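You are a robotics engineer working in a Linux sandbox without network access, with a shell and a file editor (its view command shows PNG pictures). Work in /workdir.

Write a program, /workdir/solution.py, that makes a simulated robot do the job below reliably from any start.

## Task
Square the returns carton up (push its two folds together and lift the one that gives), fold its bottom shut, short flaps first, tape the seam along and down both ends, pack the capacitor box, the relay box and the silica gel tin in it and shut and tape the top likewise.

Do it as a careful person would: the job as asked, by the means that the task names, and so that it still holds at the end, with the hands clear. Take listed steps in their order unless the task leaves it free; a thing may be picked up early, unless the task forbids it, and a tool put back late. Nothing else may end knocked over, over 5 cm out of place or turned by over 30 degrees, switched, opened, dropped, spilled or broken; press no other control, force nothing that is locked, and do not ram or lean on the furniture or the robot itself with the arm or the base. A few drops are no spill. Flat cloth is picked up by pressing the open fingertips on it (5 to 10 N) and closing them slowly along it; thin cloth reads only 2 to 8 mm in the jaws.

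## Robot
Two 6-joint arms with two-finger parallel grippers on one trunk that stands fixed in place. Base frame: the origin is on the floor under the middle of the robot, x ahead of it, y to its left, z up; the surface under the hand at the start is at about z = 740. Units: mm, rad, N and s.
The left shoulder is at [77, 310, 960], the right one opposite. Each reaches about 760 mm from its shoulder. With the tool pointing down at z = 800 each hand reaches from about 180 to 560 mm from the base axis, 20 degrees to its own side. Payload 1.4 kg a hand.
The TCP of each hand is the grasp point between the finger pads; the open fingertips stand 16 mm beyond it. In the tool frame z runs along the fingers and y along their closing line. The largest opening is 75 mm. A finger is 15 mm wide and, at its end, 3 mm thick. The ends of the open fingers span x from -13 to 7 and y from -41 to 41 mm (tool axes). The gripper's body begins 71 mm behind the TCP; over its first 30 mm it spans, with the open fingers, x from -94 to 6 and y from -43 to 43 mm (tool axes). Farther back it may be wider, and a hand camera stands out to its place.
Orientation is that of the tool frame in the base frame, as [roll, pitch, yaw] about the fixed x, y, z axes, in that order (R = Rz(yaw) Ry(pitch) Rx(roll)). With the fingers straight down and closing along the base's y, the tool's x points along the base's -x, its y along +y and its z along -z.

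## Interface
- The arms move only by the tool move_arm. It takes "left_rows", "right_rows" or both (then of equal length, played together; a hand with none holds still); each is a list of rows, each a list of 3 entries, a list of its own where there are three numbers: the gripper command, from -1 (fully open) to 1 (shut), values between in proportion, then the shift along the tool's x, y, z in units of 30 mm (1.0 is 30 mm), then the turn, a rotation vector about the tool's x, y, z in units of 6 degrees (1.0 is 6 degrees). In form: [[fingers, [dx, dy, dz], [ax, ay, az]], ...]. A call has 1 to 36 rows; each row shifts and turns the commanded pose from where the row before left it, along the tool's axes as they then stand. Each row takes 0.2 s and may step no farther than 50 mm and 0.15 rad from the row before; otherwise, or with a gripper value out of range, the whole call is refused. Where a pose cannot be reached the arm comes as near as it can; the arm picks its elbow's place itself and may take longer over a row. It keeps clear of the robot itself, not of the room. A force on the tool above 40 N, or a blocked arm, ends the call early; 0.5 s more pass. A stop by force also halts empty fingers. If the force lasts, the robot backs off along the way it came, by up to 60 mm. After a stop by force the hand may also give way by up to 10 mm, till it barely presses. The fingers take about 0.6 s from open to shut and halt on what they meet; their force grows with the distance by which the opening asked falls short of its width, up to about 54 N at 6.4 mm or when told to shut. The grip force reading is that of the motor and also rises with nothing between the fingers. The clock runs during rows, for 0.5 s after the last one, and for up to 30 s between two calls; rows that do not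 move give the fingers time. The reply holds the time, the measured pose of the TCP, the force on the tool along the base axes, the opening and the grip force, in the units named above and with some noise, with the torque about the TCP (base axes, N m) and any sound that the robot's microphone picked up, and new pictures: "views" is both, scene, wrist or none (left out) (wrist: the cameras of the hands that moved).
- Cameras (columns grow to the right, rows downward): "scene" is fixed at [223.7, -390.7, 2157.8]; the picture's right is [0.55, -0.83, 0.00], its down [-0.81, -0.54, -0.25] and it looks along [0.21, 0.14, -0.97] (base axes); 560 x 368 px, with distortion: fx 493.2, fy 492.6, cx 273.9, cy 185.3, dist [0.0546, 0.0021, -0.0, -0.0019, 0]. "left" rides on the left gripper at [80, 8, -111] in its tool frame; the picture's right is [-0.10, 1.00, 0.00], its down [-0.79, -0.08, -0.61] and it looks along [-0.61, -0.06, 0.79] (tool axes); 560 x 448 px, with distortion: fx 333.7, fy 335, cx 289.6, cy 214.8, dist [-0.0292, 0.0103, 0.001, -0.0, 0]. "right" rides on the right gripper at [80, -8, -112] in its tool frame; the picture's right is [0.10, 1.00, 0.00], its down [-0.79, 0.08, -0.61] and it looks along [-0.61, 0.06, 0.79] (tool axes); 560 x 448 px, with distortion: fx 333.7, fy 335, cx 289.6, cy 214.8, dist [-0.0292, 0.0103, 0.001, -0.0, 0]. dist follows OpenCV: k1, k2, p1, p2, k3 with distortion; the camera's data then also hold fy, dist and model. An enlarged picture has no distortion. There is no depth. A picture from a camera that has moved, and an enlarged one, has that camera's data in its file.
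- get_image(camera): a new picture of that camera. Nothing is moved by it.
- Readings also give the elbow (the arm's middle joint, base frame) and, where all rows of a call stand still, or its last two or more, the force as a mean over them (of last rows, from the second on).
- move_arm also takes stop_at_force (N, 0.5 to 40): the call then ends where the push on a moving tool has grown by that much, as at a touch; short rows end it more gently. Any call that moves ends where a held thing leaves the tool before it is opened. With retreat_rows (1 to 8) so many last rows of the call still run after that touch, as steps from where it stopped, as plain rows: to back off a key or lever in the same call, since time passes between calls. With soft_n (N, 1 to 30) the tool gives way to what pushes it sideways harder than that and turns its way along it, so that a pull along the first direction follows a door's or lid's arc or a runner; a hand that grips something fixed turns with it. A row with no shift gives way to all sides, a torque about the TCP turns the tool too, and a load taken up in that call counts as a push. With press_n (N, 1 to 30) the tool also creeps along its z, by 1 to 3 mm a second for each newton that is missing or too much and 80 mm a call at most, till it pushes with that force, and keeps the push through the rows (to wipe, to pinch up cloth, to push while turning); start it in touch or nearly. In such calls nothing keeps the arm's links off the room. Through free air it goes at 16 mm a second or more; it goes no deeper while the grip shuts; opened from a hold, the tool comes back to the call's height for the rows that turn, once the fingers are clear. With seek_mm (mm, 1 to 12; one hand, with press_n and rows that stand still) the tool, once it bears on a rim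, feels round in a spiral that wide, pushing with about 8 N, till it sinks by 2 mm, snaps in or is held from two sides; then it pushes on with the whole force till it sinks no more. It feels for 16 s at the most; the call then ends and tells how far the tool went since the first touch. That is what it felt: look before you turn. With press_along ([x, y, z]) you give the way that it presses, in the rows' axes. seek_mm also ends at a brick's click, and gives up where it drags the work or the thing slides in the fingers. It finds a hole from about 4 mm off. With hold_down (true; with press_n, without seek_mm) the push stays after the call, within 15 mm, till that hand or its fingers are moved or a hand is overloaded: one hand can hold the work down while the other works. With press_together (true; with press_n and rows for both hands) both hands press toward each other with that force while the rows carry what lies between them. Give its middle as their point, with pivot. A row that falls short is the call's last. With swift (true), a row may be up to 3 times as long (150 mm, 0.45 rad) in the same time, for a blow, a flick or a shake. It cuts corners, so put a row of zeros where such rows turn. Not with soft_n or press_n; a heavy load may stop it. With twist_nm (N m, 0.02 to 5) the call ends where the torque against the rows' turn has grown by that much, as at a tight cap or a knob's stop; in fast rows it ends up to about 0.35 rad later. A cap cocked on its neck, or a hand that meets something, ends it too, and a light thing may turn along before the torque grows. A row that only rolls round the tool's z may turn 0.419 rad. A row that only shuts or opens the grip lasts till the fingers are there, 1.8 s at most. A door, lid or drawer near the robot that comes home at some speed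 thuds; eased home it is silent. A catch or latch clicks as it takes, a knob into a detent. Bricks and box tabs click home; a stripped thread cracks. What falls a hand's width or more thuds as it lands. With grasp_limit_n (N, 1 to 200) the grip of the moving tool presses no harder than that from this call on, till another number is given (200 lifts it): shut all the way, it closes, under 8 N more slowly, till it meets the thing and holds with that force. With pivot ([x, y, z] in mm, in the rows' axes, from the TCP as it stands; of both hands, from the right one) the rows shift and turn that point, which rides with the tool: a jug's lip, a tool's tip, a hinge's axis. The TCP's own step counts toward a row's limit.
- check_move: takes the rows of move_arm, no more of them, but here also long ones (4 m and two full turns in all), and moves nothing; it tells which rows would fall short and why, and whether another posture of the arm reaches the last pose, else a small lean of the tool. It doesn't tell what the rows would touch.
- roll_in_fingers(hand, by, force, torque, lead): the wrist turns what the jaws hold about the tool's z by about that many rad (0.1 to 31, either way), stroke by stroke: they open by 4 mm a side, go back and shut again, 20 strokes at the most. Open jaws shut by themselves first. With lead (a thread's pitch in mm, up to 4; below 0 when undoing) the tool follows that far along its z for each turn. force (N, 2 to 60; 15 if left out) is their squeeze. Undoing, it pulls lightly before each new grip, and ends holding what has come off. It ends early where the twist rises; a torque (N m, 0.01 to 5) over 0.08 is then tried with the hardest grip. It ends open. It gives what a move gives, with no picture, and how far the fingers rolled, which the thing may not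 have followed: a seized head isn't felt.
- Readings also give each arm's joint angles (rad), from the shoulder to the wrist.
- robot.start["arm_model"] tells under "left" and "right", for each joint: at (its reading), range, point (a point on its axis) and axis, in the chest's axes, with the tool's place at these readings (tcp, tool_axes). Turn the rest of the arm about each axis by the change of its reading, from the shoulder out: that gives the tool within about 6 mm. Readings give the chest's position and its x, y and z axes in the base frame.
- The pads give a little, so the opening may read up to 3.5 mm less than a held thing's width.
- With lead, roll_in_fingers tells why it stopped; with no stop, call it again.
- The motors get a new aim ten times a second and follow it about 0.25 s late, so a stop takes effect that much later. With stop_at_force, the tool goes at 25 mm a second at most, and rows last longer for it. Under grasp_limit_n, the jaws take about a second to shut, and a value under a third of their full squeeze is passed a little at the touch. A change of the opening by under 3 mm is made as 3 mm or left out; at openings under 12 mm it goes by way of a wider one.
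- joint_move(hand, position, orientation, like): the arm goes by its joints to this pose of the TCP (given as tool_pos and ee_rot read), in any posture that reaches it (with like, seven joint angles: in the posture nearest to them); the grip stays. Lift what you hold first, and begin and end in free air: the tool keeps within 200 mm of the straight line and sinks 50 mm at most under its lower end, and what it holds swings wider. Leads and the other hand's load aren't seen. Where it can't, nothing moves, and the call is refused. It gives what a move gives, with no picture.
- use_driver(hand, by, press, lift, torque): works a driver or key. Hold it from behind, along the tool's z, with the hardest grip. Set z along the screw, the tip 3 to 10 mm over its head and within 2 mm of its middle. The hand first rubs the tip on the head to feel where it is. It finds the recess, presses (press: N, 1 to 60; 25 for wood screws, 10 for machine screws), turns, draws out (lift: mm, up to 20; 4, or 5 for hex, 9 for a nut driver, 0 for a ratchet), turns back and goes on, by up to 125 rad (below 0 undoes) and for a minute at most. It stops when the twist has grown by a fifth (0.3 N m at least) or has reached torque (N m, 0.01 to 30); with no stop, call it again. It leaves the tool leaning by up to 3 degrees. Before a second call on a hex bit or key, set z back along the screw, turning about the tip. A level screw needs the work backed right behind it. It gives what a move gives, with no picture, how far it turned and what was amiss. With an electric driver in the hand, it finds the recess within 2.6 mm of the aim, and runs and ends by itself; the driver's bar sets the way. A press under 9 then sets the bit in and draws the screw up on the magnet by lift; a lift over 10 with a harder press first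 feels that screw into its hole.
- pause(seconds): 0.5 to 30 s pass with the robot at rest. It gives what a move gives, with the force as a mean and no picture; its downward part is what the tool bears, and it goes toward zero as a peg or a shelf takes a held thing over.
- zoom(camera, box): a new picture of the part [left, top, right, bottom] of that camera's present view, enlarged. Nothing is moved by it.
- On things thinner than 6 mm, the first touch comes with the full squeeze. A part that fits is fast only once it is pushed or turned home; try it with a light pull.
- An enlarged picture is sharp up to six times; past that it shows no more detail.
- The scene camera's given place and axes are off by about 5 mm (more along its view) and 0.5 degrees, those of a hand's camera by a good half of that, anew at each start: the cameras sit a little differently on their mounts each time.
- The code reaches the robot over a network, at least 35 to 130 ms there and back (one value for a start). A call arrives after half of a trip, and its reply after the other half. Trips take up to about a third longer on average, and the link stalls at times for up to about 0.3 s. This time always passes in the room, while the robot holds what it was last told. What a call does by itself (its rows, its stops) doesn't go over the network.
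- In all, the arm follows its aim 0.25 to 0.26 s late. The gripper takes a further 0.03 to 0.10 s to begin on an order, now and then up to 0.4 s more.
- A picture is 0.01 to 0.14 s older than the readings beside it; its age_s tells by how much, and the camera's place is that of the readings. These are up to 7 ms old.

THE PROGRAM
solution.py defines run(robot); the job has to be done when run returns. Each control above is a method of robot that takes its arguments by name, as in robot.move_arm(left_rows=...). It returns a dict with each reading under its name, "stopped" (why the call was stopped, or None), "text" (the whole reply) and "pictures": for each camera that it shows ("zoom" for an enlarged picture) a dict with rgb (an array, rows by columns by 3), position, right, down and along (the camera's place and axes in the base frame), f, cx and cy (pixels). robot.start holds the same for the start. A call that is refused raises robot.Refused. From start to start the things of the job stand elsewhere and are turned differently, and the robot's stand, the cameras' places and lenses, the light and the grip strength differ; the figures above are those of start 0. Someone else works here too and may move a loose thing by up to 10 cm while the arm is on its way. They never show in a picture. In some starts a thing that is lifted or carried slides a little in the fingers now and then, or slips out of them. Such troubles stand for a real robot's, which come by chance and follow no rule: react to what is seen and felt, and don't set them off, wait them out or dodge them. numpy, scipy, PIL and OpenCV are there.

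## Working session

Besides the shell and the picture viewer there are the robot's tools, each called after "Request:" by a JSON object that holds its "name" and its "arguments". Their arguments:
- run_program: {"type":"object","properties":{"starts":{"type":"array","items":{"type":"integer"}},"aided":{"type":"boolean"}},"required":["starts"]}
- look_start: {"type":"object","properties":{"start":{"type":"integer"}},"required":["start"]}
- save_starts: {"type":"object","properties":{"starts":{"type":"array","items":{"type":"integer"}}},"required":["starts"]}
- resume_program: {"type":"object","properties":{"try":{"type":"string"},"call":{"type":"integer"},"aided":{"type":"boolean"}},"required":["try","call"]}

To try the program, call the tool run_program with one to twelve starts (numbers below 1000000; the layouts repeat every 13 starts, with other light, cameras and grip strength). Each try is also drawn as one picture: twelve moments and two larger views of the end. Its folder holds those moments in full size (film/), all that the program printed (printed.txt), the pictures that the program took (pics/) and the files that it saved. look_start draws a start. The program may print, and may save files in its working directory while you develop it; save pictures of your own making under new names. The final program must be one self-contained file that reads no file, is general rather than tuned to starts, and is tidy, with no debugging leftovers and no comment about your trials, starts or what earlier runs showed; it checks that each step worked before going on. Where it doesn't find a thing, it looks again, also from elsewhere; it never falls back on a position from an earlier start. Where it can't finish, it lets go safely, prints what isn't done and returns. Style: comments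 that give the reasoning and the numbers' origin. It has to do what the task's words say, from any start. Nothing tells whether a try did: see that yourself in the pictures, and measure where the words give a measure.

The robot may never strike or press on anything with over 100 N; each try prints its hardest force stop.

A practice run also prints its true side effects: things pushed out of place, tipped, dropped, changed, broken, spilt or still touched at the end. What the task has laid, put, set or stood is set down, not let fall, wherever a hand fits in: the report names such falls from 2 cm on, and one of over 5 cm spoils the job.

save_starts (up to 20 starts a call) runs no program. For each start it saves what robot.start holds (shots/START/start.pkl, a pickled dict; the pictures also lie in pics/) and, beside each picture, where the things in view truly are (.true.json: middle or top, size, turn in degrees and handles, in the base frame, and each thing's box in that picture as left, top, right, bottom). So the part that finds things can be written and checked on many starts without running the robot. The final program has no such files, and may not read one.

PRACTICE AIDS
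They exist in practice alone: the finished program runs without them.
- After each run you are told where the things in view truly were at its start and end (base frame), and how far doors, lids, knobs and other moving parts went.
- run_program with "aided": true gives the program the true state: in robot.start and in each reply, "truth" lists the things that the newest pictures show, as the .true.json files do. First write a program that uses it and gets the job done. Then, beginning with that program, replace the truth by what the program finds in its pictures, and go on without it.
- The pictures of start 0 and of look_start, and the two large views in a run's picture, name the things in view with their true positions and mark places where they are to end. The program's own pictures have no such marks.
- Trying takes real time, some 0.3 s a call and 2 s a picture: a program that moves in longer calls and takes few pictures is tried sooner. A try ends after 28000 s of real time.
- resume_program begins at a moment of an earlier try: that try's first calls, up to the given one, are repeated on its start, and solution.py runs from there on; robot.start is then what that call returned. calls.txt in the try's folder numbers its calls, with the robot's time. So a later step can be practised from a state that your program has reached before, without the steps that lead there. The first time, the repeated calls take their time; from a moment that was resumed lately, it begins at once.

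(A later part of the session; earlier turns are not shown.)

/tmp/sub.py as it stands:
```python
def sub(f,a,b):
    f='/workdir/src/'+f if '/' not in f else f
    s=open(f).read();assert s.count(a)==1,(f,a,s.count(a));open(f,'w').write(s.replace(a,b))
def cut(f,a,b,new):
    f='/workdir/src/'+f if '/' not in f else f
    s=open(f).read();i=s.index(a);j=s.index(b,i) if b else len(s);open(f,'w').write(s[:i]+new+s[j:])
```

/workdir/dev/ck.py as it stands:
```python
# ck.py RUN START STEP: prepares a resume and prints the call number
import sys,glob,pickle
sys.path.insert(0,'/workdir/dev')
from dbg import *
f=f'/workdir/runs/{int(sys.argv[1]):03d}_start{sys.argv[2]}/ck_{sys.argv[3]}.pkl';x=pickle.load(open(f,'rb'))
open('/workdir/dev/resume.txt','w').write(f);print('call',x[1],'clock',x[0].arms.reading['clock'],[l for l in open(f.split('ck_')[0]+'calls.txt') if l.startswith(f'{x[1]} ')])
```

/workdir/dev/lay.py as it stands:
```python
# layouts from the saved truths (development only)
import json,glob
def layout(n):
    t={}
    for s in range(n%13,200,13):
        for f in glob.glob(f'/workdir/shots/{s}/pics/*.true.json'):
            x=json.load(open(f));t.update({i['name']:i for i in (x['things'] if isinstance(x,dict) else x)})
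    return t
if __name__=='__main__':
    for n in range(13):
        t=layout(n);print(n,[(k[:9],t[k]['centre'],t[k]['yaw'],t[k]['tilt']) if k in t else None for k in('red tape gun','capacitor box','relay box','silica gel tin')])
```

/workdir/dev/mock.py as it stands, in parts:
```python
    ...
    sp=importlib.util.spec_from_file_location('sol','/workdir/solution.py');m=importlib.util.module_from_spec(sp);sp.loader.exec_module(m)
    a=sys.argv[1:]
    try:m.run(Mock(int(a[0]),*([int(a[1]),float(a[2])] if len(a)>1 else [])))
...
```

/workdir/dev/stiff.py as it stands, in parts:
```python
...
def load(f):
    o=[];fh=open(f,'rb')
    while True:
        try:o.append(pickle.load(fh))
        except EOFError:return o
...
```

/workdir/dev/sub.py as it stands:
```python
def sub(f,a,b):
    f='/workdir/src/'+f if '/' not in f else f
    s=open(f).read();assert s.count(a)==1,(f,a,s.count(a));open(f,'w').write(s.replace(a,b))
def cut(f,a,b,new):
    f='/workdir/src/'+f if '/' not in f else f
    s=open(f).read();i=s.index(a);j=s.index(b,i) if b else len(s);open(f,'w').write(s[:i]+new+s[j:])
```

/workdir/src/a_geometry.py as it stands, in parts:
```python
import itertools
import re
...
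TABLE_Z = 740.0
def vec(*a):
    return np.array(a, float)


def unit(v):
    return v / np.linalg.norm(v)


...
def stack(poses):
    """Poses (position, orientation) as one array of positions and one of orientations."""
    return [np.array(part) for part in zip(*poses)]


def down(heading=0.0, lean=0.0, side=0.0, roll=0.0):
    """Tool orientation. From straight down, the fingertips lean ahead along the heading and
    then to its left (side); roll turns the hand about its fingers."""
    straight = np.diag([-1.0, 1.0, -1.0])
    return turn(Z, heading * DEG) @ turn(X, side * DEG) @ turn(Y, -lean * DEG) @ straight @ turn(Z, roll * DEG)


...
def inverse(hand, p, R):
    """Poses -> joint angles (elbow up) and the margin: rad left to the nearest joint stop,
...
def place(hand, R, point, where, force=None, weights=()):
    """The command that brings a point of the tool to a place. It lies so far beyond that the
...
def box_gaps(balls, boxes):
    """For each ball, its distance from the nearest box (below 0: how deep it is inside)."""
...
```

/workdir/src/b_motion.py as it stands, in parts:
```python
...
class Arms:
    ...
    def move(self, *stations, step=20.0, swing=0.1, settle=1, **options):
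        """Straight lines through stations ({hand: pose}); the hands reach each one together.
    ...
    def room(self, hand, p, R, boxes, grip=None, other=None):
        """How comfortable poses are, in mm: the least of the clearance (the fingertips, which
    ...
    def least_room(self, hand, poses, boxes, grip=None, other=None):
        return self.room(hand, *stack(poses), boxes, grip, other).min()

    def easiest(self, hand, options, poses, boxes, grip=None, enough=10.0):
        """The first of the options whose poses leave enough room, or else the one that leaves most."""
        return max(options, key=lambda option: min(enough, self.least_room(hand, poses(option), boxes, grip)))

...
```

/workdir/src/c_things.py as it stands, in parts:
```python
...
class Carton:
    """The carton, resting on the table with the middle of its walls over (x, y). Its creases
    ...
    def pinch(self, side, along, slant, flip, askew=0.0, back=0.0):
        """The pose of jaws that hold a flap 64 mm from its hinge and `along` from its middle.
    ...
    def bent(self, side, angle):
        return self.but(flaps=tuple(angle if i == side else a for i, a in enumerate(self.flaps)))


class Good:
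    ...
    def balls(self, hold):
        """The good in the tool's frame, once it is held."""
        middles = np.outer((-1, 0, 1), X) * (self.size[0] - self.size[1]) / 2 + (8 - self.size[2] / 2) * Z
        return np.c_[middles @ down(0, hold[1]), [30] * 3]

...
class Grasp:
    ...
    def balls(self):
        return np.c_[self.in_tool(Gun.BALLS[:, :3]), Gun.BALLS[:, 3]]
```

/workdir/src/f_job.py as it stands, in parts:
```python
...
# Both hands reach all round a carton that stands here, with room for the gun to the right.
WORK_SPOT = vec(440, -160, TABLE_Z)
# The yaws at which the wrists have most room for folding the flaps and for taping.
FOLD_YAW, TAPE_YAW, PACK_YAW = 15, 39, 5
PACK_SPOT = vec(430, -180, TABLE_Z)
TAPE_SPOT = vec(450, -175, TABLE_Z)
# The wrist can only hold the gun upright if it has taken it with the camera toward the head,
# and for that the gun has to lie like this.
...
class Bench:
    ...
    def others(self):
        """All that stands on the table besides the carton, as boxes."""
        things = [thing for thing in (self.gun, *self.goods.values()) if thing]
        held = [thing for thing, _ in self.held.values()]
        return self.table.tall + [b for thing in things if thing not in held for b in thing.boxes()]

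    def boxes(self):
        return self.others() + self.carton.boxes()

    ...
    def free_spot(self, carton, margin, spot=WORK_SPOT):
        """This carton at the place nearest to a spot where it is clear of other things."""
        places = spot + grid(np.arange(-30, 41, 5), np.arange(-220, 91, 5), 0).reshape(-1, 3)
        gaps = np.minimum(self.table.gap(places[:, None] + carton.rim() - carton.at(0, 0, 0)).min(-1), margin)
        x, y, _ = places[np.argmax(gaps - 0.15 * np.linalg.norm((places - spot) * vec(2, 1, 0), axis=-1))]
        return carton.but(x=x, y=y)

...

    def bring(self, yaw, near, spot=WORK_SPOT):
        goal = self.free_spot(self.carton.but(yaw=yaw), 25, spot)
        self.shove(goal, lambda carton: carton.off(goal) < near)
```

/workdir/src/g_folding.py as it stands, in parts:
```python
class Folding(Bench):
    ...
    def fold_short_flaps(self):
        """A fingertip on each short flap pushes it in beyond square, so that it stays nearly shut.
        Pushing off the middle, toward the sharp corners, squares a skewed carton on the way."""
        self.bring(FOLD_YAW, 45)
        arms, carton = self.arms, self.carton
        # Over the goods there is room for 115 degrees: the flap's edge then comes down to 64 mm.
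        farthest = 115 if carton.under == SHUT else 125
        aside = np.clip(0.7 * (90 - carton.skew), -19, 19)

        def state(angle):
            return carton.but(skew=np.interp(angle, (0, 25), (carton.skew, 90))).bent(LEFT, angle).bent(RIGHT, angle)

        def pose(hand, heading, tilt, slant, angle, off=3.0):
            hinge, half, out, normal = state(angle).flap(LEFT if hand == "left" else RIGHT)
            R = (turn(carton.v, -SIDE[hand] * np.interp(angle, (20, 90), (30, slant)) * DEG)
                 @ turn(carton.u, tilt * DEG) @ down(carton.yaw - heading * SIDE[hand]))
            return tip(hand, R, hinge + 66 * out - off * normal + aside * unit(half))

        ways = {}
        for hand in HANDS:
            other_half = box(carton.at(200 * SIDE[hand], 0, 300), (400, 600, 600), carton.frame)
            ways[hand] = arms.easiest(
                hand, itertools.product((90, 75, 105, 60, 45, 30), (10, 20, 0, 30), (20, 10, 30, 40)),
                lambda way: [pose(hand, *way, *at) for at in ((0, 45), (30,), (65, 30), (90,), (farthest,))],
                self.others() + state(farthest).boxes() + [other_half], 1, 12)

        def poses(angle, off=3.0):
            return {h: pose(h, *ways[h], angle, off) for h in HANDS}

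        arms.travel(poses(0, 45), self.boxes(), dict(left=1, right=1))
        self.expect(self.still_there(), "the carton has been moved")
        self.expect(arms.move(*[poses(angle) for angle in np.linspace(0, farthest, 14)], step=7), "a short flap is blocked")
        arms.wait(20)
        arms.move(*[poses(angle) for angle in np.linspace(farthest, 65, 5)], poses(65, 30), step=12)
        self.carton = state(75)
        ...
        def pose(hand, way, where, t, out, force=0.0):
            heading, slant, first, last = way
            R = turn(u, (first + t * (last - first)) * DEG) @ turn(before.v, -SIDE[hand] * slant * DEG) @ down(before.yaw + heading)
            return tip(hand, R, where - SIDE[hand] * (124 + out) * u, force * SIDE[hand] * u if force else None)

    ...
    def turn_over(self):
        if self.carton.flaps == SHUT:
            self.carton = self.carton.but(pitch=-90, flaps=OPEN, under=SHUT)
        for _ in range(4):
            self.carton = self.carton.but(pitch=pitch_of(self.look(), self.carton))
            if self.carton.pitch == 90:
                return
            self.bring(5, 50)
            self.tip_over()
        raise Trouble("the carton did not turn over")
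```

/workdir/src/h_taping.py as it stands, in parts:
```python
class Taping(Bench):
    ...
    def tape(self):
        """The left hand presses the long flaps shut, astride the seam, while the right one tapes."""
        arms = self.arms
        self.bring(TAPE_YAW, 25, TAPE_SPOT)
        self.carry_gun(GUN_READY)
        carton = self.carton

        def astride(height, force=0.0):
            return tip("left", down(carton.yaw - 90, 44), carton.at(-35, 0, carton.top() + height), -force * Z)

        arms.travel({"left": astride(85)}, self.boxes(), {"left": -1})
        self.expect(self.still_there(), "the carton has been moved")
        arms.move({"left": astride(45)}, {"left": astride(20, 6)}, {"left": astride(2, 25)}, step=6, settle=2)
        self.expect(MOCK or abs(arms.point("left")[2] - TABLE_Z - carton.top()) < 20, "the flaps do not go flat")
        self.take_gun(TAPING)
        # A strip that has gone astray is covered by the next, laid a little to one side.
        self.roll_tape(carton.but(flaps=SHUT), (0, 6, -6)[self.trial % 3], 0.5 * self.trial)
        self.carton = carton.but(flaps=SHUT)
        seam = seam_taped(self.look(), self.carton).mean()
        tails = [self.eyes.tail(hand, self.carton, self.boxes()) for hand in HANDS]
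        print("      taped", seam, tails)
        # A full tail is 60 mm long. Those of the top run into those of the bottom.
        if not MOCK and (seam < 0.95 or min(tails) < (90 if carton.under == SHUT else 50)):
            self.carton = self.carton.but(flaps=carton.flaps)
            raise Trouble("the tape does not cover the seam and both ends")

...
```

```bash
        """Looks for a good with the scene camera, and where that fails, with the left hand's."""
        self.goods[name] = None
        self.eyes.make_way(grid(np.arange(260, 740, 40), np.arange(-80, 400, 40)), self.boxes())
        self.goods[name] = self.eyes.good(self.eyes.view(), name, self.boxes())
        for x, y in ((420, 120), (560, 120), (420, 270), (560, 270), (380, -10)):
            if self.goods[name]:
                return
            spot = vec(x, y, TABLE_Z + 6 + Good.SIZES[name][2])
            good, score = match_rim(self.eyes.peer("left", spot, Z, self.boxes(), 210), Good(name, spot, 0), 110, 1.5)
            self.goods[name] = good if score > 0.55 else None
        self.expect(self.goods[name], "the %s is not to be found" % name)

    def take_good(self, hand, name, hold):
        arms, guess = self.arms, self.goods[name]
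        p, R = guess.pose(hold)
        arms.travel({hand: (p + R @ vec(20, 0, -75), R)}, self.boxes(), {hand: -1})
        seen, score = match_rim(self.eyes.from_hand(hand), guess, 30, 1.0)
        x, y, _ = seen.top - guess.top
        good = self.goods[name] = guess.moved(x, y, 0 if guess.round else wrap(seen.yaw - guess.yaw, 180))
        self.expect(score > 0.4 and abs(good.yaw - guess.yaw) < 15, "the %s is not where it was" % name)
        arms.move({hand: good.pose(hold, 38)}, step=12)
        # The lower fingertip feels for what the good stands on; both then shut some 12 mm above that.
        tilt = 41 * abs(np.sin(hold[2] * DEG))
        height = arms.land(hand, 75) - tilt - (good.top[2] - good.size[2])
        self.expect(MOCK or height < 24, "a finger came down on the %s" % name)
        arms.move({hand: arms.shifted(hand, (5 + max(12 - tilt, 0)) * Z)}, step=5)
        arms.fingers({hand: 1}, 7, grasp_limit_n=12)  # no harder than is good for a light box
        self.held[hand], arms.load[hand] = (good, hold), good.balls(hold)
        arms.move({hand: arms.shifted(hand, 55 * Z)}, step=8)
        self.mind_good(hand)

    def mind_good(self, hand):
        good = self.held[hand][0]
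        self.expect(MOCK or abs(self.arms.width(hand) + 1 - good.size[1]) < 5, "the %s is not in the hand" % good.name)

    def put_good(self, hand, good, hold, away):
        """Lowers a good until it stands, and lets go. `away` is where the hand goes from there."""
        arms = self.arms
        self.mind_good(hand)
        arms.move({hand: good.pose(hold, 25)}, step=10)
        arms.land(hand, 55)
        self.expect(MOCK or arms.pose(hand)[0][2] - good.pose(hold)[0][2] < 22, "the %s came down on something" % good.name)
        self.mind_good(hand)
        arms.fingers({hand: 1 - (good.size[1] + 10) / 37.5})
        del self.held[hand]
        arms.load[hand] = NOTHING
        arms.move({hand: arms.shifted(hand, 30 * Z)}, *[{hand: pose} for pose in away], step=15)

    def pass_on(self, name, lean, boxes):
        """The left hand sets a good where the right one can take it with this lean."""
        good = self.goods[name]
        places = [Good(name, vec(x, y, TABLE_Z + 4 + good.size[2]), yaw) for x in range(300, 481, 30) for y in range(-40, 141, 30)
                  for yaw in ([0] if good.round else range(0, 180, 30)) if x > MAP[self.table.edge, 0, 0] + 35]
        gaps = np.array([box_gaps((place.top + place.rim()[0] - 20 * Z, 0), boxes).min() for place in places])
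        places = [place for place, gap in zip(places, gaps) if gap > 30]
        self.expect(places, "there is no place to pass the %s on" % name)
        headings = range(0, 360, 45 if good.round else 180)
        taking = self.hold_rooms("right", places, [(heading, lean, 0) for heading in headings], boxes).max(1)
        # On the bare mat a good stands straighter than on the edge of the board.
        bare = np.array([self.table.gap(place.top + place.rim()[0]).min() > 0 for place in places])
        plans = []
        for own in (*self.LEANS, -15):
            worth, hold = self.best_hold("left", good, own, boxes)
            holds = [(heading, own, 0) for heading in headings]
            putting = self.hold_rooms("left", places, holds, boxes)
            scores = np.minimum(np.minimum(putting.max(1), taking), 18) + 4 * bare
            best = scores.argmax()
            plans.append((min(worth + 6, scores[best]) + 0.2 * worth - 0.03 * abs(own), hold, places[best], holds[putting[best].argmax()]))
        worth, hold, place, put = max(plans, key=lambda plan: plan[0])
        print("   grip", round(worth), hold, place.top, place.yaw, put)
        self.take_good("left", name, hold)
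        self.arms.travel({"left": place.pose(put, 55)}, self.boxes(), step=25)
        self.put_good("left", place, put, [place.pose(put, 70)])
        self.goods[name] = place

    def pack(self, name):
        arms = self.arms
        self.look()
        self.bring(PACK_YAW, 35, PACK_SPOT)
        if self.trial or not self.goods[name]:
            self.find_good(name)
        way = self.slot(name)
        holds = list(itertools.product((0, 180), range(10, 36, 5), (0, -6, 6, -12, 12)))
        rooms = arms.room("right", *stack(good.pose(hold) for good in way for hold in holds), self.carton.well(), -0.6).reshape(len(way), -1)
        # Brushing a flap from the inside does no harm, but coming down on its edge does.
        worth = np.minimum(rooms[:4].min(0), 20) + np.minimum(rooms[4:].min(0), 6) - np.abs(holds) @ vec(0, 0.05, 0.3)
        hold = holds[worth.argmax()]
        print("   grip", hold, rooms[:, worth.argmax()])
        good, self.goods[name] = self.goods[name], None
        boxes, self.goods[name] = self.boxes(), good
        if self.best_hold("right", good, hold[1], boxes)[0] < 8:
            self.pass_on(name, hold[1], boxes)
        taking = self.best_hold("right", self.goods[name], hold[1], boxes)[1]
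        self.eyes.make_way(np.vstack([self.goods[name].top + 120 * CIRCLE, self.carton.rim()]), self.boxes(), ["left"])
        self.take_good("right", name, taking)
        arms.travel({"right": way[0].pose(hold)}, self.boxes(), step=25)
        self.mind_good("right")
        self.expect(self.still_there(), "the carton has been moved")
        self.expect(arms.move(*[{"right": good.pose(hold)} for good in way[1:4]], step=10, stop_at_force=12) or MOCK, "the hand met a flap's edge")
        arms.move({"right": way[4].pose(hold)}, step=6)
        self.put_good("right", way[5], hold, [good.pose(hold) for good in way[4::-1]])
        del self.goods[name]
E
cat > src/j_job.py <<'E'


class Job(Folding, Taping, Packing):
    """The steps of the job, and what is done when one of them fails."""

    def steps(self):
        def shut(end):
            return [("fold the %s's short flaps" % end, self.fold_short_flaps),
                    ("fold the %s's far flap" % end, lambda: self.fold_long_flap(FAR)),
                    ("fold the %s's near flap" % end, lambda: self.fold_long_flap(NEAR)),
                    ("tape the %s" % end, self.tape)]

        return [("find the things", self.survey), ("open the carton", self.square_up), ("stand it up", self.stand_up),
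                ("square it up", self.true_up), *shut("bottom"), ("turn it over", self.turn_over),
                *[("pack the " + name, lambda name=name: self.pack(name)) for name in Good.SIZES],
                *shut("top"), ("put the tape gun back", self.return_gun)]

    def back_off(self, hand):
        """Takes a hand straight away from whatever it is near, by the way that frees it best."""
        arms = self.arms
        p, R = arms.command[hand] = arms.pose(hand)
        if arms.room(hand, p[None], R[None], self.boxes())[0] > 25 and box_gaps(arms.balls(hand), self.boxes() + FIXED).min() > 15:
            return
        ways = [length * way for length in (60, 120, 200) for way in (Z, -R[:, 2], unit(Z - R[:, 2]))]

        def worth(by):
            poses = [(p + t * by, R) for t in (0.25, 0.5, 0.75, 1)]
            q, spare = inverse(hand, *stack(poses))
            gaps = box_gaps(arms.balls(hand, q), self.boxes() + FIXED).min(-1)
            return min(gaps[-1], 25) + min(gaps.min(), 0) + 1000 * min(spare.min() - 0.02, 0)

        arms.move({hand: (p + max(ways, key=worth), R)}, step=10, stop_at_force=15)

    def let_go(self):
        """Frees both hands. What they carry is set down where it was picked up."""
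        arms = self.arms
        for hand in HANDS:
            if hand in self.held and arms.width(hand) < 10:
                del self.held[hand]
                arms.load[hand] = NOTHING
        for hand in sorted(HANDS, key=lambda hand: hand not in self.held):
            if hand not in self.held and arms.grip[hand] > 0 and arms.width(hand) > 1:
                arms.fingers({hand: max(0.6 - arms.width(hand) / 37.5, -1)})
            self.back_off(hand)
        for hand, (thing, hold) in list(self.held.items()):
            arms.travel({hand: thing.pose(hold, 40)}, self.boxes(), step=25)
            if isinstance(thing, Gun):
                self.put_gun(thing, hold)
            else:
                self.put_good(hand, thing, hold, [thing.pose(hold, 70)])

    def recover(self):
        """Finds out anew where the carton and the gun are."""
        carton = self.carton
        if carton.flaps == carton.under == OPEN and carton.skew > 35:
            self.look(carton.but(pitch=0), carton.but(pitch=90), carton.but(pitch=0, skew=2), skew=8)
        else:
            self.look()
        self.find_gun()

    def attempt(self, name, step):
        for self.trial in range(5):
            try:
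                if self.trial and self.gun:
                    self.let_go()
                    self.recover()
                step()
                return True
            except (Trouble, self.arms.robot.Refused) as trouble:
                print("Trying to %s: %s." % (name, trouble))
        return False

    def stand_back(self):
        if self.gun:
            self.let_go()
            self.eyes.make_way(self.carton.outline(), self.boxes())


def run(robot):
    job = Job(robot)
    steps = job.steps()
    undone = [name for name, _ in itertools.dropwhile(lambda step: job.attempt(*step), steps)]
    job.attempt("stand back", job.stand_back)
    print("Not done: %s." % ", ".join(undone) if undone else "The carton is packed and taped.")
E
cat > /tmp/e.py <<'E'
import sys;sys.path.insert(0,'dev')
from sub import *
sub('f_job.py','self.carton = self.table = self.gun = None','self.carton = self.table = self.gun = self.gun_home = None')
sub('f_job.py','''FOLD_YAW, TAPE_YAW = 15, 39
''','''FOLD_YAW, TAPE_YAW, PACK_YAW = 15, 39, 5
PACK_SPOT = vec(430, -180, TABLE_Z)
''')
sub('i_packing.py','''        """The good where it is to stand in the carton, the places it passes on the way down, and the hold."""''','''        """The places that a good passes on its way down into the carton, where it ends in its slot."""''')
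sub('i_packing.py','''        way = [Good(name, carton.at(u, share * v, 8 + height + up), carton.yaw + 90)
               for up, share in ((215, 0), (170, 0), (125, 0), (80, 0), (60, 1), (0, 1))]
        return way
''','''        return [Good(name, carton.at(u, share * v, 8 + height + up), carton.yaw + 90)
                for up, share in ((215, 0), (170, 0), (125, 0), (80, 0), (60, 1), (0, 1))]
''')
# harness
cut('dev/har.py','def go(robot,steps',None,'''def go(robot,verb=1,first=None,last=None,extra=()):
    """runs the job's steps with checkpoints; resumes at the checkpoint named in dev/resume.txt"""
    quiet();VERB[0]=verb;r=Counter(robot);k0=0
    if robot.start['clock']>1 or MOCK and os.environ.get('CK'):
        f=os.environ.get('CK') or open('/workdir/dev/resume.txt').read().strip()
        job,r.n,k0,NP[0]=pickle.load(open(f,'rb'));job.arms.robot=r;print('resumed',f,robot.start['clock'],job.arms.reading['clock'])
        for k,v in dict(held={},trial=0,gun_home=None).items():job.__dict__.setdefault(k,v)
        if MOCK:robot.r=dict(job.arms.reading);Table.update=lambda *a:None
        k0=dict(fold=3,flaps=4,tape=7,flip=8).get(k0,k0)
    else:job=Job(r)
    J[0]=job;t0=time.time()
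    for i,(name,f) in enumerate(job.steps()):
        if i<(k0 if first is None else first):continue
        if i:
            job.arms.robot=None;rd=job.arms.reading;job.arms.reading={k:v for k,v in rd.items() if k not in('pictures','truth')}
            pickle.dump((job,r.n,i,NP[0]),open(f'ck_{i}.pkl','wb'));job.arms.robot=r
        if last is not None and i>last:break
        print(f'== {i} {name} call={r.n} t={job.arms.reading["clock"]:.0f} real={time.time()-t0:.0f} cpu={time.process_time():.0f}')
        try:ok=job.attempt(name,f)
        except Exception as e:
            print('FAILED',name,repr(e));traceback.print_exc(file=sys.stdout,limit=-3);ok=False
        if not ok:print('GAVE UP',name);break
    else:job.stand_back();print('DONE')
    print('END t=%.0f'%job.arms.reading['clock']);tstate('end')
''')
sub('dev/har.py','Eyes.carton=lambda s,g,**k:(g[0],0.,None);','Eyes.carton=lambda s,g,o,**k:(g[0],0.,None);dbg.is_folded=lambda *a:True;dbg.pitch_of=lambda v,c:c.pitch;dbg.seam_taped=lambda *a:np.ones(3);dbg.tape_along=lambda *a:[1];_r2=rim2;dbg.match_rim=lambda v,g,reach,*a:(g,1.) if reach==30 else _r2(v,g,reach,*a);')
sub('dev/har.py','Job.mind_gun=lambda s:0;','Job.mind_gun=lambda s:0;Job.mind_flaps=lambda *s:0;')
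sub('dev/har.py',"""        elif 'tape' in n and 'gun' not in n""","""        elif n in Good.SIZES and (J[0].carton.under==SHUT or tag=='end'):o.append(f"{n[:3]}{np.array(x['centre']).astype(int)}y{x['yaw']:.0f}t{x['tilt']}")
        elif 'tape' in n and 'gun' not in n""")
sub('dev/har.py',"elif 'gun' in n and len(a.load['right'])","elif 'gun' in n and isinstance(J[0].held.get('right',[0])[0],Gun)")
sub('dev/har.py',"for n in('move','fingers')","traced(Arms,'land',lambda s,r,a:print('   land',a[0],round(r)))\nfor n in('move','fingers')")
E
python3 /tmp/e.py
cat > solution.py <<'E'
import sys; sys.path.insert(0,'/workdir/dev')
from har import *
def run(robot):
    WATCH.update(['tip_over','take_good','put_good','pack'])
    go(robot,last=11 if not MOCK else None)
E
CK=/workdir/runs/063_start6/ck_flip.pkl python3 dev/mock.py 6; grep -a "==\|grip\|Trying\|FAIL\|shove\|Error\|File" /tmp/mock/out.txt | cut -c1-170
```

```text
WARN hits left -9 ball 36 row 0 of 1   after    land left 762
WARN hits right -5 ball 36 row 0 of 1   after    land right 764
WARN hits left -12 ball 36 row 0 of 1   after    land left 752
WARN hits right -7 ball 36 row 0 of 1   after    land right 759
WARN hits left -6 ball 36 row 0 of 1   after    land left 767
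WARN hits right -2 ball 36 row 0 of 1   after    land right 771
WARN reach left -0.12 [-38.3  57.3 129.1 -95.1 -30.8  86.8]   after   fold_long_flap:249
WARN reach left -0.04 [-38.   52.9 130.4 -90.3 -31.1  82.4]   after   bend:234 t=992 | l
WARN hits right -3 ball 40 row 6 of 7   after   roll_tape:154 t=11
WARN hits right -3 ball 40 row 0 of 1   after   put_gun:24 t=1142 
WARN hits right -3 ball 40 row 6 of 7   after   carry_gun:42 t=116
WARN hits right -3 ball 40 row 0 of 1   after   put_gun:24 t=1169 
mock end DONE
== 8 turn it over call=252 t=642 real=0 cpu=1
  shove C(440,-160,y5,p-90,s88) -> C(440,-160,y5,p-90,s88) [(array([-124.,  -67.,  151.]), array([ 0.6,  0. , -0.8])), (array([124., -67., 151.]), array([-0.3,  0.4, -0.8
   grip (0, 38, 60, -30) 11.07977340227319
   grip (315, 38, 75, 0) 11.35900860668353
   grip (45, 38, 60, -30) 14.188650681666275
   grip (315, 38, 75, 0) 12.358778846136431
== 9 pack the capacitor box call=276 t=707 real=5 cpu=5
   grip (0, 20, 0) [14.9 27.7 27.4 16.8  0.   0. ]
   grip 23 (180, 30, 0) [330.  80. 786.] 60 (180, 30, 0)
== 10 pack the relay box call=303 t=786 real=7 cpu=7
   grip (0, 25, -12) [31.6 31.5 21.7 12.4  0.1  0.1]
   grip 24 (0, 0, 0) [330.  80. 780.] 30 (0, 0, 0)
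== 11 pack the silica gel tin call=331 t=866 real=9 cpu=9
   grip (180, 30, 12) [14.9 16.9 16.9 16.9  0.5  0.4]
   grip 23 (0, 30, 0) [330.  80. 791.] 0 (270, 30, 0)
== 12 fold the top's short flaps call=359 t=946 real=10 cpu=11
== 13 fold the top's far flap call=364 t=967 real=19 cpu=19
== 14 fold the top's near flap call=378 t=1001 real=20 cpu=20
== 15 tape the top call=387 t=1020 real=20 cpu=21
  shove C(450,-175,y39,p90,s90) -> C(450,-175,y39,p90,s90) [(array([-124.,  -67.,   68.]), array([ 0.6,  0. , -0.8])), (array([124., -67.,  68.]), array([-0.6,  0.4, -0.7
== 16 put the tape gun back call=453 t=1156 real=23 cpu=24
```

```bash
cd /workdir; export OMP_NUM_THREADS=1 OPENBLAS_NUM_THREADS=1
cat > /tmp/t.py <<'E'
import sys;sys.path.insert(0,'/workdir/dev')
from har import *
j=pickle.load(open('/workdir/runs/063_start6/ck_flip.pkl','rb'))[0];a=j.arms
for under in (OPEN,SHUT):
 for x,y,yaw in ((440,-160,15),(430,-180,5),(460,-160,15),(460,-160,25),(480,-160,15),(460,-190,15),(440,-190,25),(460,-130,15)):
    c=Carton(x,y,yaw,under=under);o=[]
    for side,s in ((FAR,1),(NEAR,-1)):
        for slant in (74,60,85):
            P=[c.bent(side,an).pinch(side,103*s,-slant*s,-s) for an in (0,20,40,60,86)]+[c.pinch(side,103*s,-slant*s,-s,back=52),c.bent(side,50).pinch(side,103*s,-slant*s,-s,back=58)]
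            o.append(a.room('left',*stack(P),[],0).min().round())
    print(under[0],x,y,yaw,o)
c=Carton(440,-160,15,under=SHUT)
for an in (0,20,40,60,86):print(inverse('left',*c.bent(FAR,an).pinch(FAR,103,-74,-1))[0]/DEG)
E
python3 /tmp/t.py
```

```text
0 440 -160 15 [np.float64(13.0), np.float64(18.0), np.float64(12.0), np.float64(39.0), np.float64(19.0), np.float64(25.0)]
0 430 -180 5 [np.float64(20.0), np.float64(16.0), np.float64(21.0), np.float64(27.0), np.float64(4.0), np.float64(37.0)]
0 460 -160 15 [np.float64(17.0), np.float64(21.0), np.float64(17.0), np.float64(42.0), np.float64(17.0), np.float64(30.0)]
0 460 -160 25 [np.float64(15.0), np.float64(22.0), np.float64(11.0), np.float64(32.0), np.float64(38.0), np.float64(20.0)]
0 480 -160 15 [np.float64(21.0), np.float64(21.0), np.float64(21.0), np.float64(40.0), np.float64(15.0), np.float64(35.0)]
0 460 -190 15 [np.float64(23.0), np.float64(23.0), np.float64(22.0), np.float64(48.0), np.float64(22.0), np.float64(34.0)]
0 440 -190 25 [np.float64(17.0), np.float64(26.0), np.float64(13.0), np.float64(31.0), np.float64(46.0), np.float64(21.0)]
0 460 -130 15 [np.float64(12.0), np.float64(15.0), np.float64(12.0), np.float64(36.0), np.float64(11.0), np.float64(27.0)]
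90 440 -160 15 [np.float64(-13.0), np.float64(-8.0), np.float64(-13.0), np.float64(19.0), np.float64(19.0), np.float64(4.0)]
90 430 -180 5 [np.float64(-4.0), np.float64(-3.0), np.float64(-2.0), np.float64(27.0), np.float64(4.0), np.float64(18.0)]
90 460 -160 15 [np.float64(-8.0), np.float64(-4.0), np.float64(-7.0), np.float64(25.0), np.float64(17.0), np.float64(10.0)]
90 460 -160 25 [np.float64(-11.0), np.float64(-2.0), np.float64(-14.0), np.float64(11.0), np.float64(32.0), np.float64(-2.0)]
90 480 -160 15 [np.float64(-2.0), np.float64(1.0), np.float64(-1.0), np.float64(32.0), np.float64(15.0), np.float64(16.0)]
90 460 -190 15 [np.float64(-1.0), np.float64(4.0), np.float64(-1.0), np.float64(30.0), np.float64(22.0), np.float64(15.0)]
90 440 -190 25 [np.float64(-7.0), np.float64(3.0), np.float64(-12.0), np.float64(10.0), np.float64(29.0), np.float64(-2.0)]
90 460 -130 15 [np.float64(-15.0), np.float64(-11.0), np.float64(-13.0), np.float64(22.0), np.float64(11.0), np.float64(5.0)]
[-26.1  35.5 104.6 -26.5 -46.4  17.6]
[-30.9  30.9 117.  -39.  -37.   32.4]
[-35.9  31.8 126.8 -54.8 -27.9  47.7]
[-40.2  39.3 132.3 -73.  -20.7  64. ]
[-42.9  56.3 130.4 -95.5 -16.1  86.5]
```

```bash
cd /workdir; export OMP_NUM_THREADS=1 OPENBLAS_NUM_THREADS=1
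cat > /tmp/t.py <<'E'
import sys;sys.path.insert(0,'/workdir/dev')
from har import *
j=pickle.load(open('/workdir/runs/063_start6/ck_flip.pkl','rb'))[0];a=j.arms
for under in (SHUT,):
 for x,y,yaw in itertools.product((440,470),(-160,-200,-230),(0,10,20)):
    c=Carton(x,y,yaw,under=under);o=[]
    for side,s in ((FAR,1),(NEAR,-1)):
        r=[]
        for slant in (30,45,60,74,85):
            P=[c.bent(side,an).pinch(side,103*s,-slant*s,-s) for an in (0,20,40,60,86)]+[c.pinch(side,103*s,-slant*s,-s,back=52),c.bent(side,50).pinch(side,103*s,-slant*s,-s,back=58)]
            B=c.bent(LEFT,80).bent(RIGHT,80);B=B.bent(FAR,47) if side==NEAR else B
            r.append(int(a.room('left',*stack(P),B.boxes(side),0).min().round()))
        o.append(r)
    def back(heading,height):return place("right",down(c.yaw+heading,39,0,180),vec(-53,0,-25),c.at(0,-38,c.top()-6+height))
    sw=[b for an in (0,16,32,48) for b in c.bent(FAR,an).boxes()[6:7]]
    o.append(max((round(a.least_room('right',[back(h,u) for u in (48,-12)],sw,1)),h) for h in range(92,50,-6)))
    print(under[0],x,y,yaw,o)
E
python3 /tmp/t.py
```

```text
90 440 -160 0 [[-30, -15, -2, 0, -3], [-111, -106, -76, -9, -3], (14, 86)]
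90 440 -160 10 [[-30, -15, -8, -10, -8], [-105, -85, -11, -9, -3], (15, 74)]
90 440 -160 20 [[-30, -15, -8, -15, -17], [-89, -15, -11, -9, -3], (16, 68)]
90 440 -200 0 [[-33, -15, -11, -9, -3], [-110, -102, -12, -9, -3], (15, 80)]
90 440 -200 10 [[-30, -15, -11, 0, -3], [-102, -54, -11, -9, -3], (16, 68)]
90 440 -200 20 [[-30, -15, -11, -4, -7], [-73, -15, -11, -9, -3], (18, 62)]
90 440 -230 0 [[-40, -18, -11, -9, -3], [-109, -99, -11, -9, -3], (15, 74)]
90 440 -230 10 [[-30, -15, -11, -9, -3], [-100, -28, -11, -9, -3], (16, 68)]
90 440 -230 20 [[-30, -15, -11, -9, -3], [-51, -15, -11, -9, -3], (19, 56)]
90 470 -160 0 [[-36, -16, -11, -9, -3], [-111, -107, -87, -9, -3], (13, 86)]
90 470 -160 10 [[-30, -15, -11, -1, -3], [-106, -91, -11, -9, -3], (15, 74)]
90 470 -160 20 [[-30, -15, -1, -7, -8], [-93, -15, -11, -9, -3], (16, 68)]
90 470 -200 0 [[-45, -24, -11, -9, -3], [-111, -105, -48, -9, -3], (15, 80)]
90 470 -200 10 [[-30, -15, -11, -9, -3], [-104, -72, -11, -9, -3], (16, 68)]
90 470 -200 20 [[-30, -15, -11, -9, -3], [-83, -15, -11, -9, -3], (18, 62)]
90 470 -230 0 [[-52, -31, -11, -9, -3], [-111, -102, -16, -9, -3], (15, 74)]
90 470 -230 10 [[-35, -15, -11, -9, -3], [-102, -57, -11, -9, -3], (16, 68)]
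90 470 -230 20 [[-30, -15, -11, -9, -3], [-68, -15, -11, -9, -3], (19, 56)]
```

```bash
cd /workdir; export OMP_NUM_THREADS=1 OPENBLAS_NUM_THREADS=1
cat > /tmp/e.py <<'E'
import sys;sys.path.insert(0,'dev')
from sub import *
cut('f_job.py','WORK_SPOT = vec','# The wrist can only','''WORK_SPOT = vec(455, -185, TABLE_Z)
# The yaws at which the wrists have most room for folding and packing, and for taping.
FOLD_YAW, TAPE_YAW = 11, 39
''')
sub('f_job.py','''    def bring(self, yaw, near, spot=WORK_SPOT):
        goal = self.free_spot(self.carton.but(yaw=yaw), 25, spot)''','''    def bring(self, yaw, near):
        goal = self.free_spot(self.carton.but(yaw=yaw), 25)''')
sub('h_taping.py','TAPE_YAW, 25, TAPE_SPOT','TAPE_YAW, 25')
sub('i_packing.py','self.bring(PACK_YAW, 35, PACK_SPOT)','self.bring(FOLD_YAW, 40)')
sub('g_folding.py','self.bring(5, 50)','self.bring(FOLD_YAW, 50)')
sub('g_folding.py','''        self.bring(FOLD_YAW, 45)
        arms, carton, s =''','''        self.bring(FOLD_YAW, 30 if side == FAR and self.carton.under == SHUT else 45)
        arms, carton, s =''')
sub('g_folding.py','''                self.others() + state(farthest).boxes() + [other_half], 1, 12)
''','''                self.others() + state(farthest).boxes() + [other_half], 1, 12)
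            print("   grip", ways[hand], arms.least_room(hand, [pose(hand, *ways[hand], *at) for at in ((0, 45), (30,), (65, 30), (90,), (farthest,))], self.others() + state(farthest).boxes() + [other_half], 1))
''')
sub('g_folding.py','''            ways[hand] = arms.easiest(
                hand, itertools.product((90, 75, 105, 60, 45, 30), (10, 20, 0, 30), (20, 10, 30, 40)),
                lambda way: [pose(hand, *way, *at) for at in ((0, 45), (30,), (65, 30), (90,), (farthest,))],''','''            ways[hand] = arms.easiest(
                hand, itertools.product((90, 75, 105, 60, 45, 30), (10, 20, 0, 30), (20, 10, 30, 40)),
                lambda way: [pose(hand, *way, *at) for at in ((0, 45), (30,), (65, 30), (90,), (farthest,))],''')
sub('g_folding.py','''        def state(angle):
            return carton''','''        @functools.cache
        def state(angle):
            return carton''')
sub('a_geometry.py','import itertools','import functools\nimport itertools')
E
python3 /tmp/e.py
sed -i 's/a=sys.argv\[1:\]/a=sys.argv[1:]/' dev/mock.py
python3 dev/mock.py 6; grep -a "==\|grip\|Trying\|FAIL\|shove\|Error\|File" /tmp/mock/out.txt | cut -c1-130
```

```text
WARN hits left -7 ball 15 row 0 of 22   after    rim v008_rim sil(
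WARN reach left 0.02 [-35.8  54.9  38.5  31.4 -31.2  33.6]   after   take_flaps:103 t=1
WARN reach left 0.02 [-33.9  55.   38.3  32.3 -32.7  34.8]   after   twist:136 t=106 | 
WARN reach right -0.12 [-0.   9.8 75.5 94.8  0.  -0. ]   after   let_go:43 t=223 | 
WARN reach right -0.01 [-0.   8.2 83.4 88.4  0.  -0. ]   after   back_off:32 STOP t
WARN reach right -0.28 [ -0.   13.3  62.6 104.1   0.   -0. ]   after   let_go:43 t=230 | 
WARN reach right -0.16 [-0.  10.5 72.5 97.   0.  -0. ]   after   let_go:43 t=233 | 
WARN reach right -0.48 [ -0.   19.8  44.5 115.7   0.   -0. ]   after   let_go:43 t=234 | 
WARN reach right -0.8 [ -0.   32.7  13.8 133.6   0.   -0. ]   after Trying to tape the b
mock end GAVE UP tape the bottom
== 0 find the things call=0 t=0 real=0 cpu=1
== 1 open the carton call=17 t=15 real=10 cpu=11
  shove C(500,-140,y2,p0,s2) -> C(500,-140,y2,p0,s2) [(array([-208.,  -56.,    2.]), array([ 0.2,  0. , -1. ])), (array([208., -56
== 2 stand it up call=38 t=75 real=14 cpu=14
   grip right (0, 0, 1) 18.356682357610964 [ 470. -150.  876.]
== 3 square it up call=45 t=96 real=15 cpu=16
   grip (2, 30, -60, -1, 12) 2.8447313099481732
   grip (0, 85, 0, -1, -13) 24.03810514711151
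== 4 fold the bottom's short flaps call=54 t=116 real=18 cpu=19
   grip (90, 20, 30) 7.379398151848939
   grip (75, 20, 30) 8.80911871200777
== 5 fold the bottom's far flap call=59 t=134 real=19 cpu=20
== 6 fold the bottom's near flap call=73 t=168 real=19 cpu=20
== 7 tape the bottom call=82 t=187 real=20 cpu=20
  shove C(485,-125,y39,p90,s90) -> C(485,-125,y11,p90,s90) [(array([-124.,    0.,  151.]), array([ 0.8,  0. , -0.6])), (array([124
  shove C(485,-125,y39,p90,s90) -> C(485,-125,y25,p90,s90) [(array([-124.,  -36.,  151.]), array([ 0.8,  0. , -0.6])), (array([124
Trying to tape the bottom: the hands cannot get at the carton to shift it.
Trying to tape the bottom: the hands cannot get at the carton to shift it.
Trying to tape the bottom: the hands cannot get at the carton to shift it.
Trying to tape the bottom: the hands cannot get at the carton to shift it.
Trying to tape the bottom: the hands cannot get at the carton to shift it.
```

```bash
cd /workdir; export OMP_NUM_THREADS=1 OPENBLAS_NUM_THREADS=1
cat > /tmp/e.py <<'E'
import sys;sys.path.insert(0,'dev')
from sub import *
cut('j_job.py','        if arms.room(hand, p[None]','    def let_go','''        ways = [length * way for length in (0, 60, 120, 200) for way in (Z, -R[:, 2], unit(Z - R[:, 2]))]

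        def worth(by):
            q, spare = inverse(hand, *stack((p + t * by, R) for t in (0.25, 0.5, 0.75, 1)))
            gaps = box_gaps(arms.balls(hand, q), self.boxes() + FIXED).min(-1)
            return min(gaps[-1], 25) + min(gaps.min(), 0) + 1000 * min(spare.min() - 0.02, 0) - 0.02 * np.linalg.norm(by)

        arms.move({hand: (p + max(ways, key=worth), R)}, step=10, stop_at_force=15)

''')
E
python3 /tmp/e.py
CK=/workdir/runs/063_start6/ck_flip.pkl python3 dev/mock.py 6 | grep -v "ball 36\|ball 40"; grep -a "==\|grip\|Trying\|FAIL\|shove\|Error\|File" /tmp/mock/out.txt | cut -c1-130; python3 dev/ck.py 63 6 flip
```

```text
WARN reach left -0.07 [-43.6  58.  125.2 -92.  -19.4  86.5]   after   fold_long_flap:251
WARN reach left 0.01 [-43.4  53.8 126.6 -87.6 -19.8  81.8]   after   bend:236 t=992 | l
WARN reach right -0.01 [-17.4  78.9  30.8  88.3  41.3  80.5]   after   slide:171 t=1036 |
WARN reach right 0.0 [-21.2  73.8  34.6  86.8  38.6  75.2]   after   slide:172 t=1038 |
mock end DONE
== 8 turn it over call=252 t=642 real=0 cpu=1
  shove C(455,-185,y11,p-90,s88) -> C(455,-185,y11,p-90,s88) [(array([-124.,  -67.,  151.]), array([ 0.6,  0. , -0.8])), (array([1
   grip (0, 38, 60, -30) 10.664939685316483
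   grip (315, 38, 75, 15) 6.408839846852857
   grip (0, 38, 60, -30) 12.57302963908188
   grip (0, 38, 75, 15) 8.902606100656499
== 9 pack the capacitor box call=276 t=706 real=5 cpu=5
   grip (0, 25, 0) [ 8.7 27.4 37.1 12.6 -0.  -0. ]
   grip 23 (180, 30, 0) [330.  50. 786.] 60 (180, 30, 0)
== 10 pack the relay box call=303 t=786 real=7 cpu=8
   grip (0, 25, -12) [42.9 45.4 21.7 12.4  0.1  0.1]
   grip 24 (0, 0, 0) [330.  20. 780.] 30 (0, 0, 0)
== 11 pack the silica gel tin call=331 t=866 real=10 cpu=11
   grip (180, 30, 6) [12.1 30.4 32.4 22.7 10.5  9.4]
   grip 23 (0, 30, 0) [330.  50. 791.] 0 (270, 30, 0)
== 12 fold the top's short flaps call=359 t=947 real=11 cpu=12
   grip (90, 10, 30) 14.855305387739662
   grip (75, 10, 30) 14.971150227532426
== 13 fold the top's far flap call=364 t=967 real=13 cpu=13
== 14 fold the top's near flap call=378 t=1000 real=13 cpu=14
== 15 tape the top call=387 t=1020 real=14 cpu=14
  shove C(455,-185,y39,p90,s90) -> C(455,-185,y39,p90,s90) [(array([-124.,    0.,   68.]), array([ 0.8,  0. , -0.6])), (array([124
== 16 put the tape gun back call=452 t=1154 real=17 cpu=18
call 252 clock 642.1 ['252 642.1 s get_image\n']
```

Request:
{"name": "resume_program", "arguments": {"try": "063_start6", "call": 252, "aided": true}}

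```text
start 6: the program ran to its end; ended at 868 s after 119 calls; force stops 0; side effects: none; picture: runs/064_start6/film.png
truly, at the start (base frame, mm): returns carton middle [491.0, -7.0, 742.0], turned -85.0 degrees; capacitor box middle [599.0, 328.0, 769.0], turned -21.0 degrees; returns carton inside top [446.0, -11.0, 828.0], turned -85.0 degrees; relay box middle [494.0, 263.0, 766.0], turned -79.0 degrees; silica gel tin middle [611.0, 190.0, 769.0], turned -178.0 degrees; returns carton front bottom flap middle [397.0, -15.0, 742.0], turned to 0.0 degrees (shut 90.0, open 0.0); returns carton left bottom flap middle [398.0, 21.0, 749.0], turned to 0.0 degrees (shut 90.0, open 0.0); returns carton back bottom flap middle [412.0, -184.0, 752.0], turned to 0.0 degrees (shut 90.0, open 0.0); returns carton left wall middle [488.0, 28.0, 749.0], turned to 2.0 degrees (shut 90.0, open 0.0); returns carton back wall middle [505.0, -176.0, 752.0], turned to 178.0 degrees (shut 90.0, open 0.0); returns carton left top flap middle [578.0, 36.0, 749.0], turned to 0.0 degrees (shut 90.0, open 0.0); returns carton front top flap middle [584.0, 1.0, 742.0], turned to 0.0 degrees (shut 90.0, open 0.0); returns board middle [492.0, 263.0, 744.0], turned -79.0 degrees; returns carton back top flap middle [599.0, -168.0, 752.0], turned to 0.0 degrees (shut 90.0, open 0.0)
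truly, at the end (base frame, mm): returns carton middle [507.0, -161.0, 792.0], turned -76.0 degrees; capacitor box middle [331.0, 83.0, 761.0], turned -119.0 degrees; returns carton inside top [423.0, -183.0, 748.0], turned -76.0 degrees; relay box middle [494.0, 263.0, 766.0], turned -79.0 degrees; silica gel tin middle [611.0, 190.0, 769.0], turned -178.0 degrees; returns carton left wall middle [394.0, -67.0, 792.0], turned to 88.6 degrees (shut 90.0, open 0.0); returns carton left top flap middle [394.0, -67.0, 882.0], turned to -0.0 degrees (shut 90.0, open 0.0); returns carton left bottom flap middle [405.0, -108.0, 746.0], turned to 89.9 degrees (shut 90.0, open 0.0); returns carton back wall middle [340.0, -208.0, 792.0], turned to 91.4 degrees (shut 90.0, open 0.0); returns carton back top flap middle [341.0, -208.0, 886.0], turned to 1.1 degrees (shut 90.0, open 0.0); returns carton back bottom flap middle [382.0, -197.0, 742.0], turned to 90.2 degrees (shut 90.0, open 0.0); returns carton front bottom flap middle [466.0, -172.0, 742.0], turned to 90.1 degrees (shut 90.0, open 0.0); returns carton front top flap middle [508.0, -161.0, 886.0], turned to -0.0 degrees (shut 90.0, open 0.0); returns board middle [492.0, 263.0, 744.0], turned -79.0 degrees; returns carton right bottom flap middle [442.0, -261.0, 746.0], turned to 89.9 degrees (shut 90.0, open 0.0); returns carton right wall middle [454.0, -303.0, 792.0], turned to 88.6 degrees (shut 90.0, open 0.0)
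truly, parts that move: returns carton front bottom flap turns from 90 (shut) to 0 (open) degrees: 0 at the start, 0 to 90.3 on the way, 90.1 at the end; returns carton left bottom flap turns from 90 (shut) to 0 (open) degrees: 0 at the start, 0 to 90 on the way, 89.9 at the end; returns carton back bottom flap turns from 90 (shut) to 0 (open) degrees: 0 at the start, 0 to 90.3 on the way, 90.2 at the end; returns carton left wall turns from 90 (shut) to 0 (open) degrees: 2 at the start, 2 to 88.7 on the way, 88.6 at the end; returns carton back wall turns from 90 (shut) to 0 (open) degrees: 178 at the start, 91.3 to 178 on the way, 91.4 at the end; returns carton left top flap turns from 90 (shut) to 0 (open) degrees: 0 at the start, 0 to 0 on the way, -0 at the end; returns carton front top flap turns from 90 (shut) to 0 (open) degrees: 0 at the start, -0.3 to 0.9 on the way, -0 at the end; returns carton back top flap turns from 90 (shut) to 0 (open) degrees: 0 at the start, 0 to 1.2 on the way, 1.1 at the end
```

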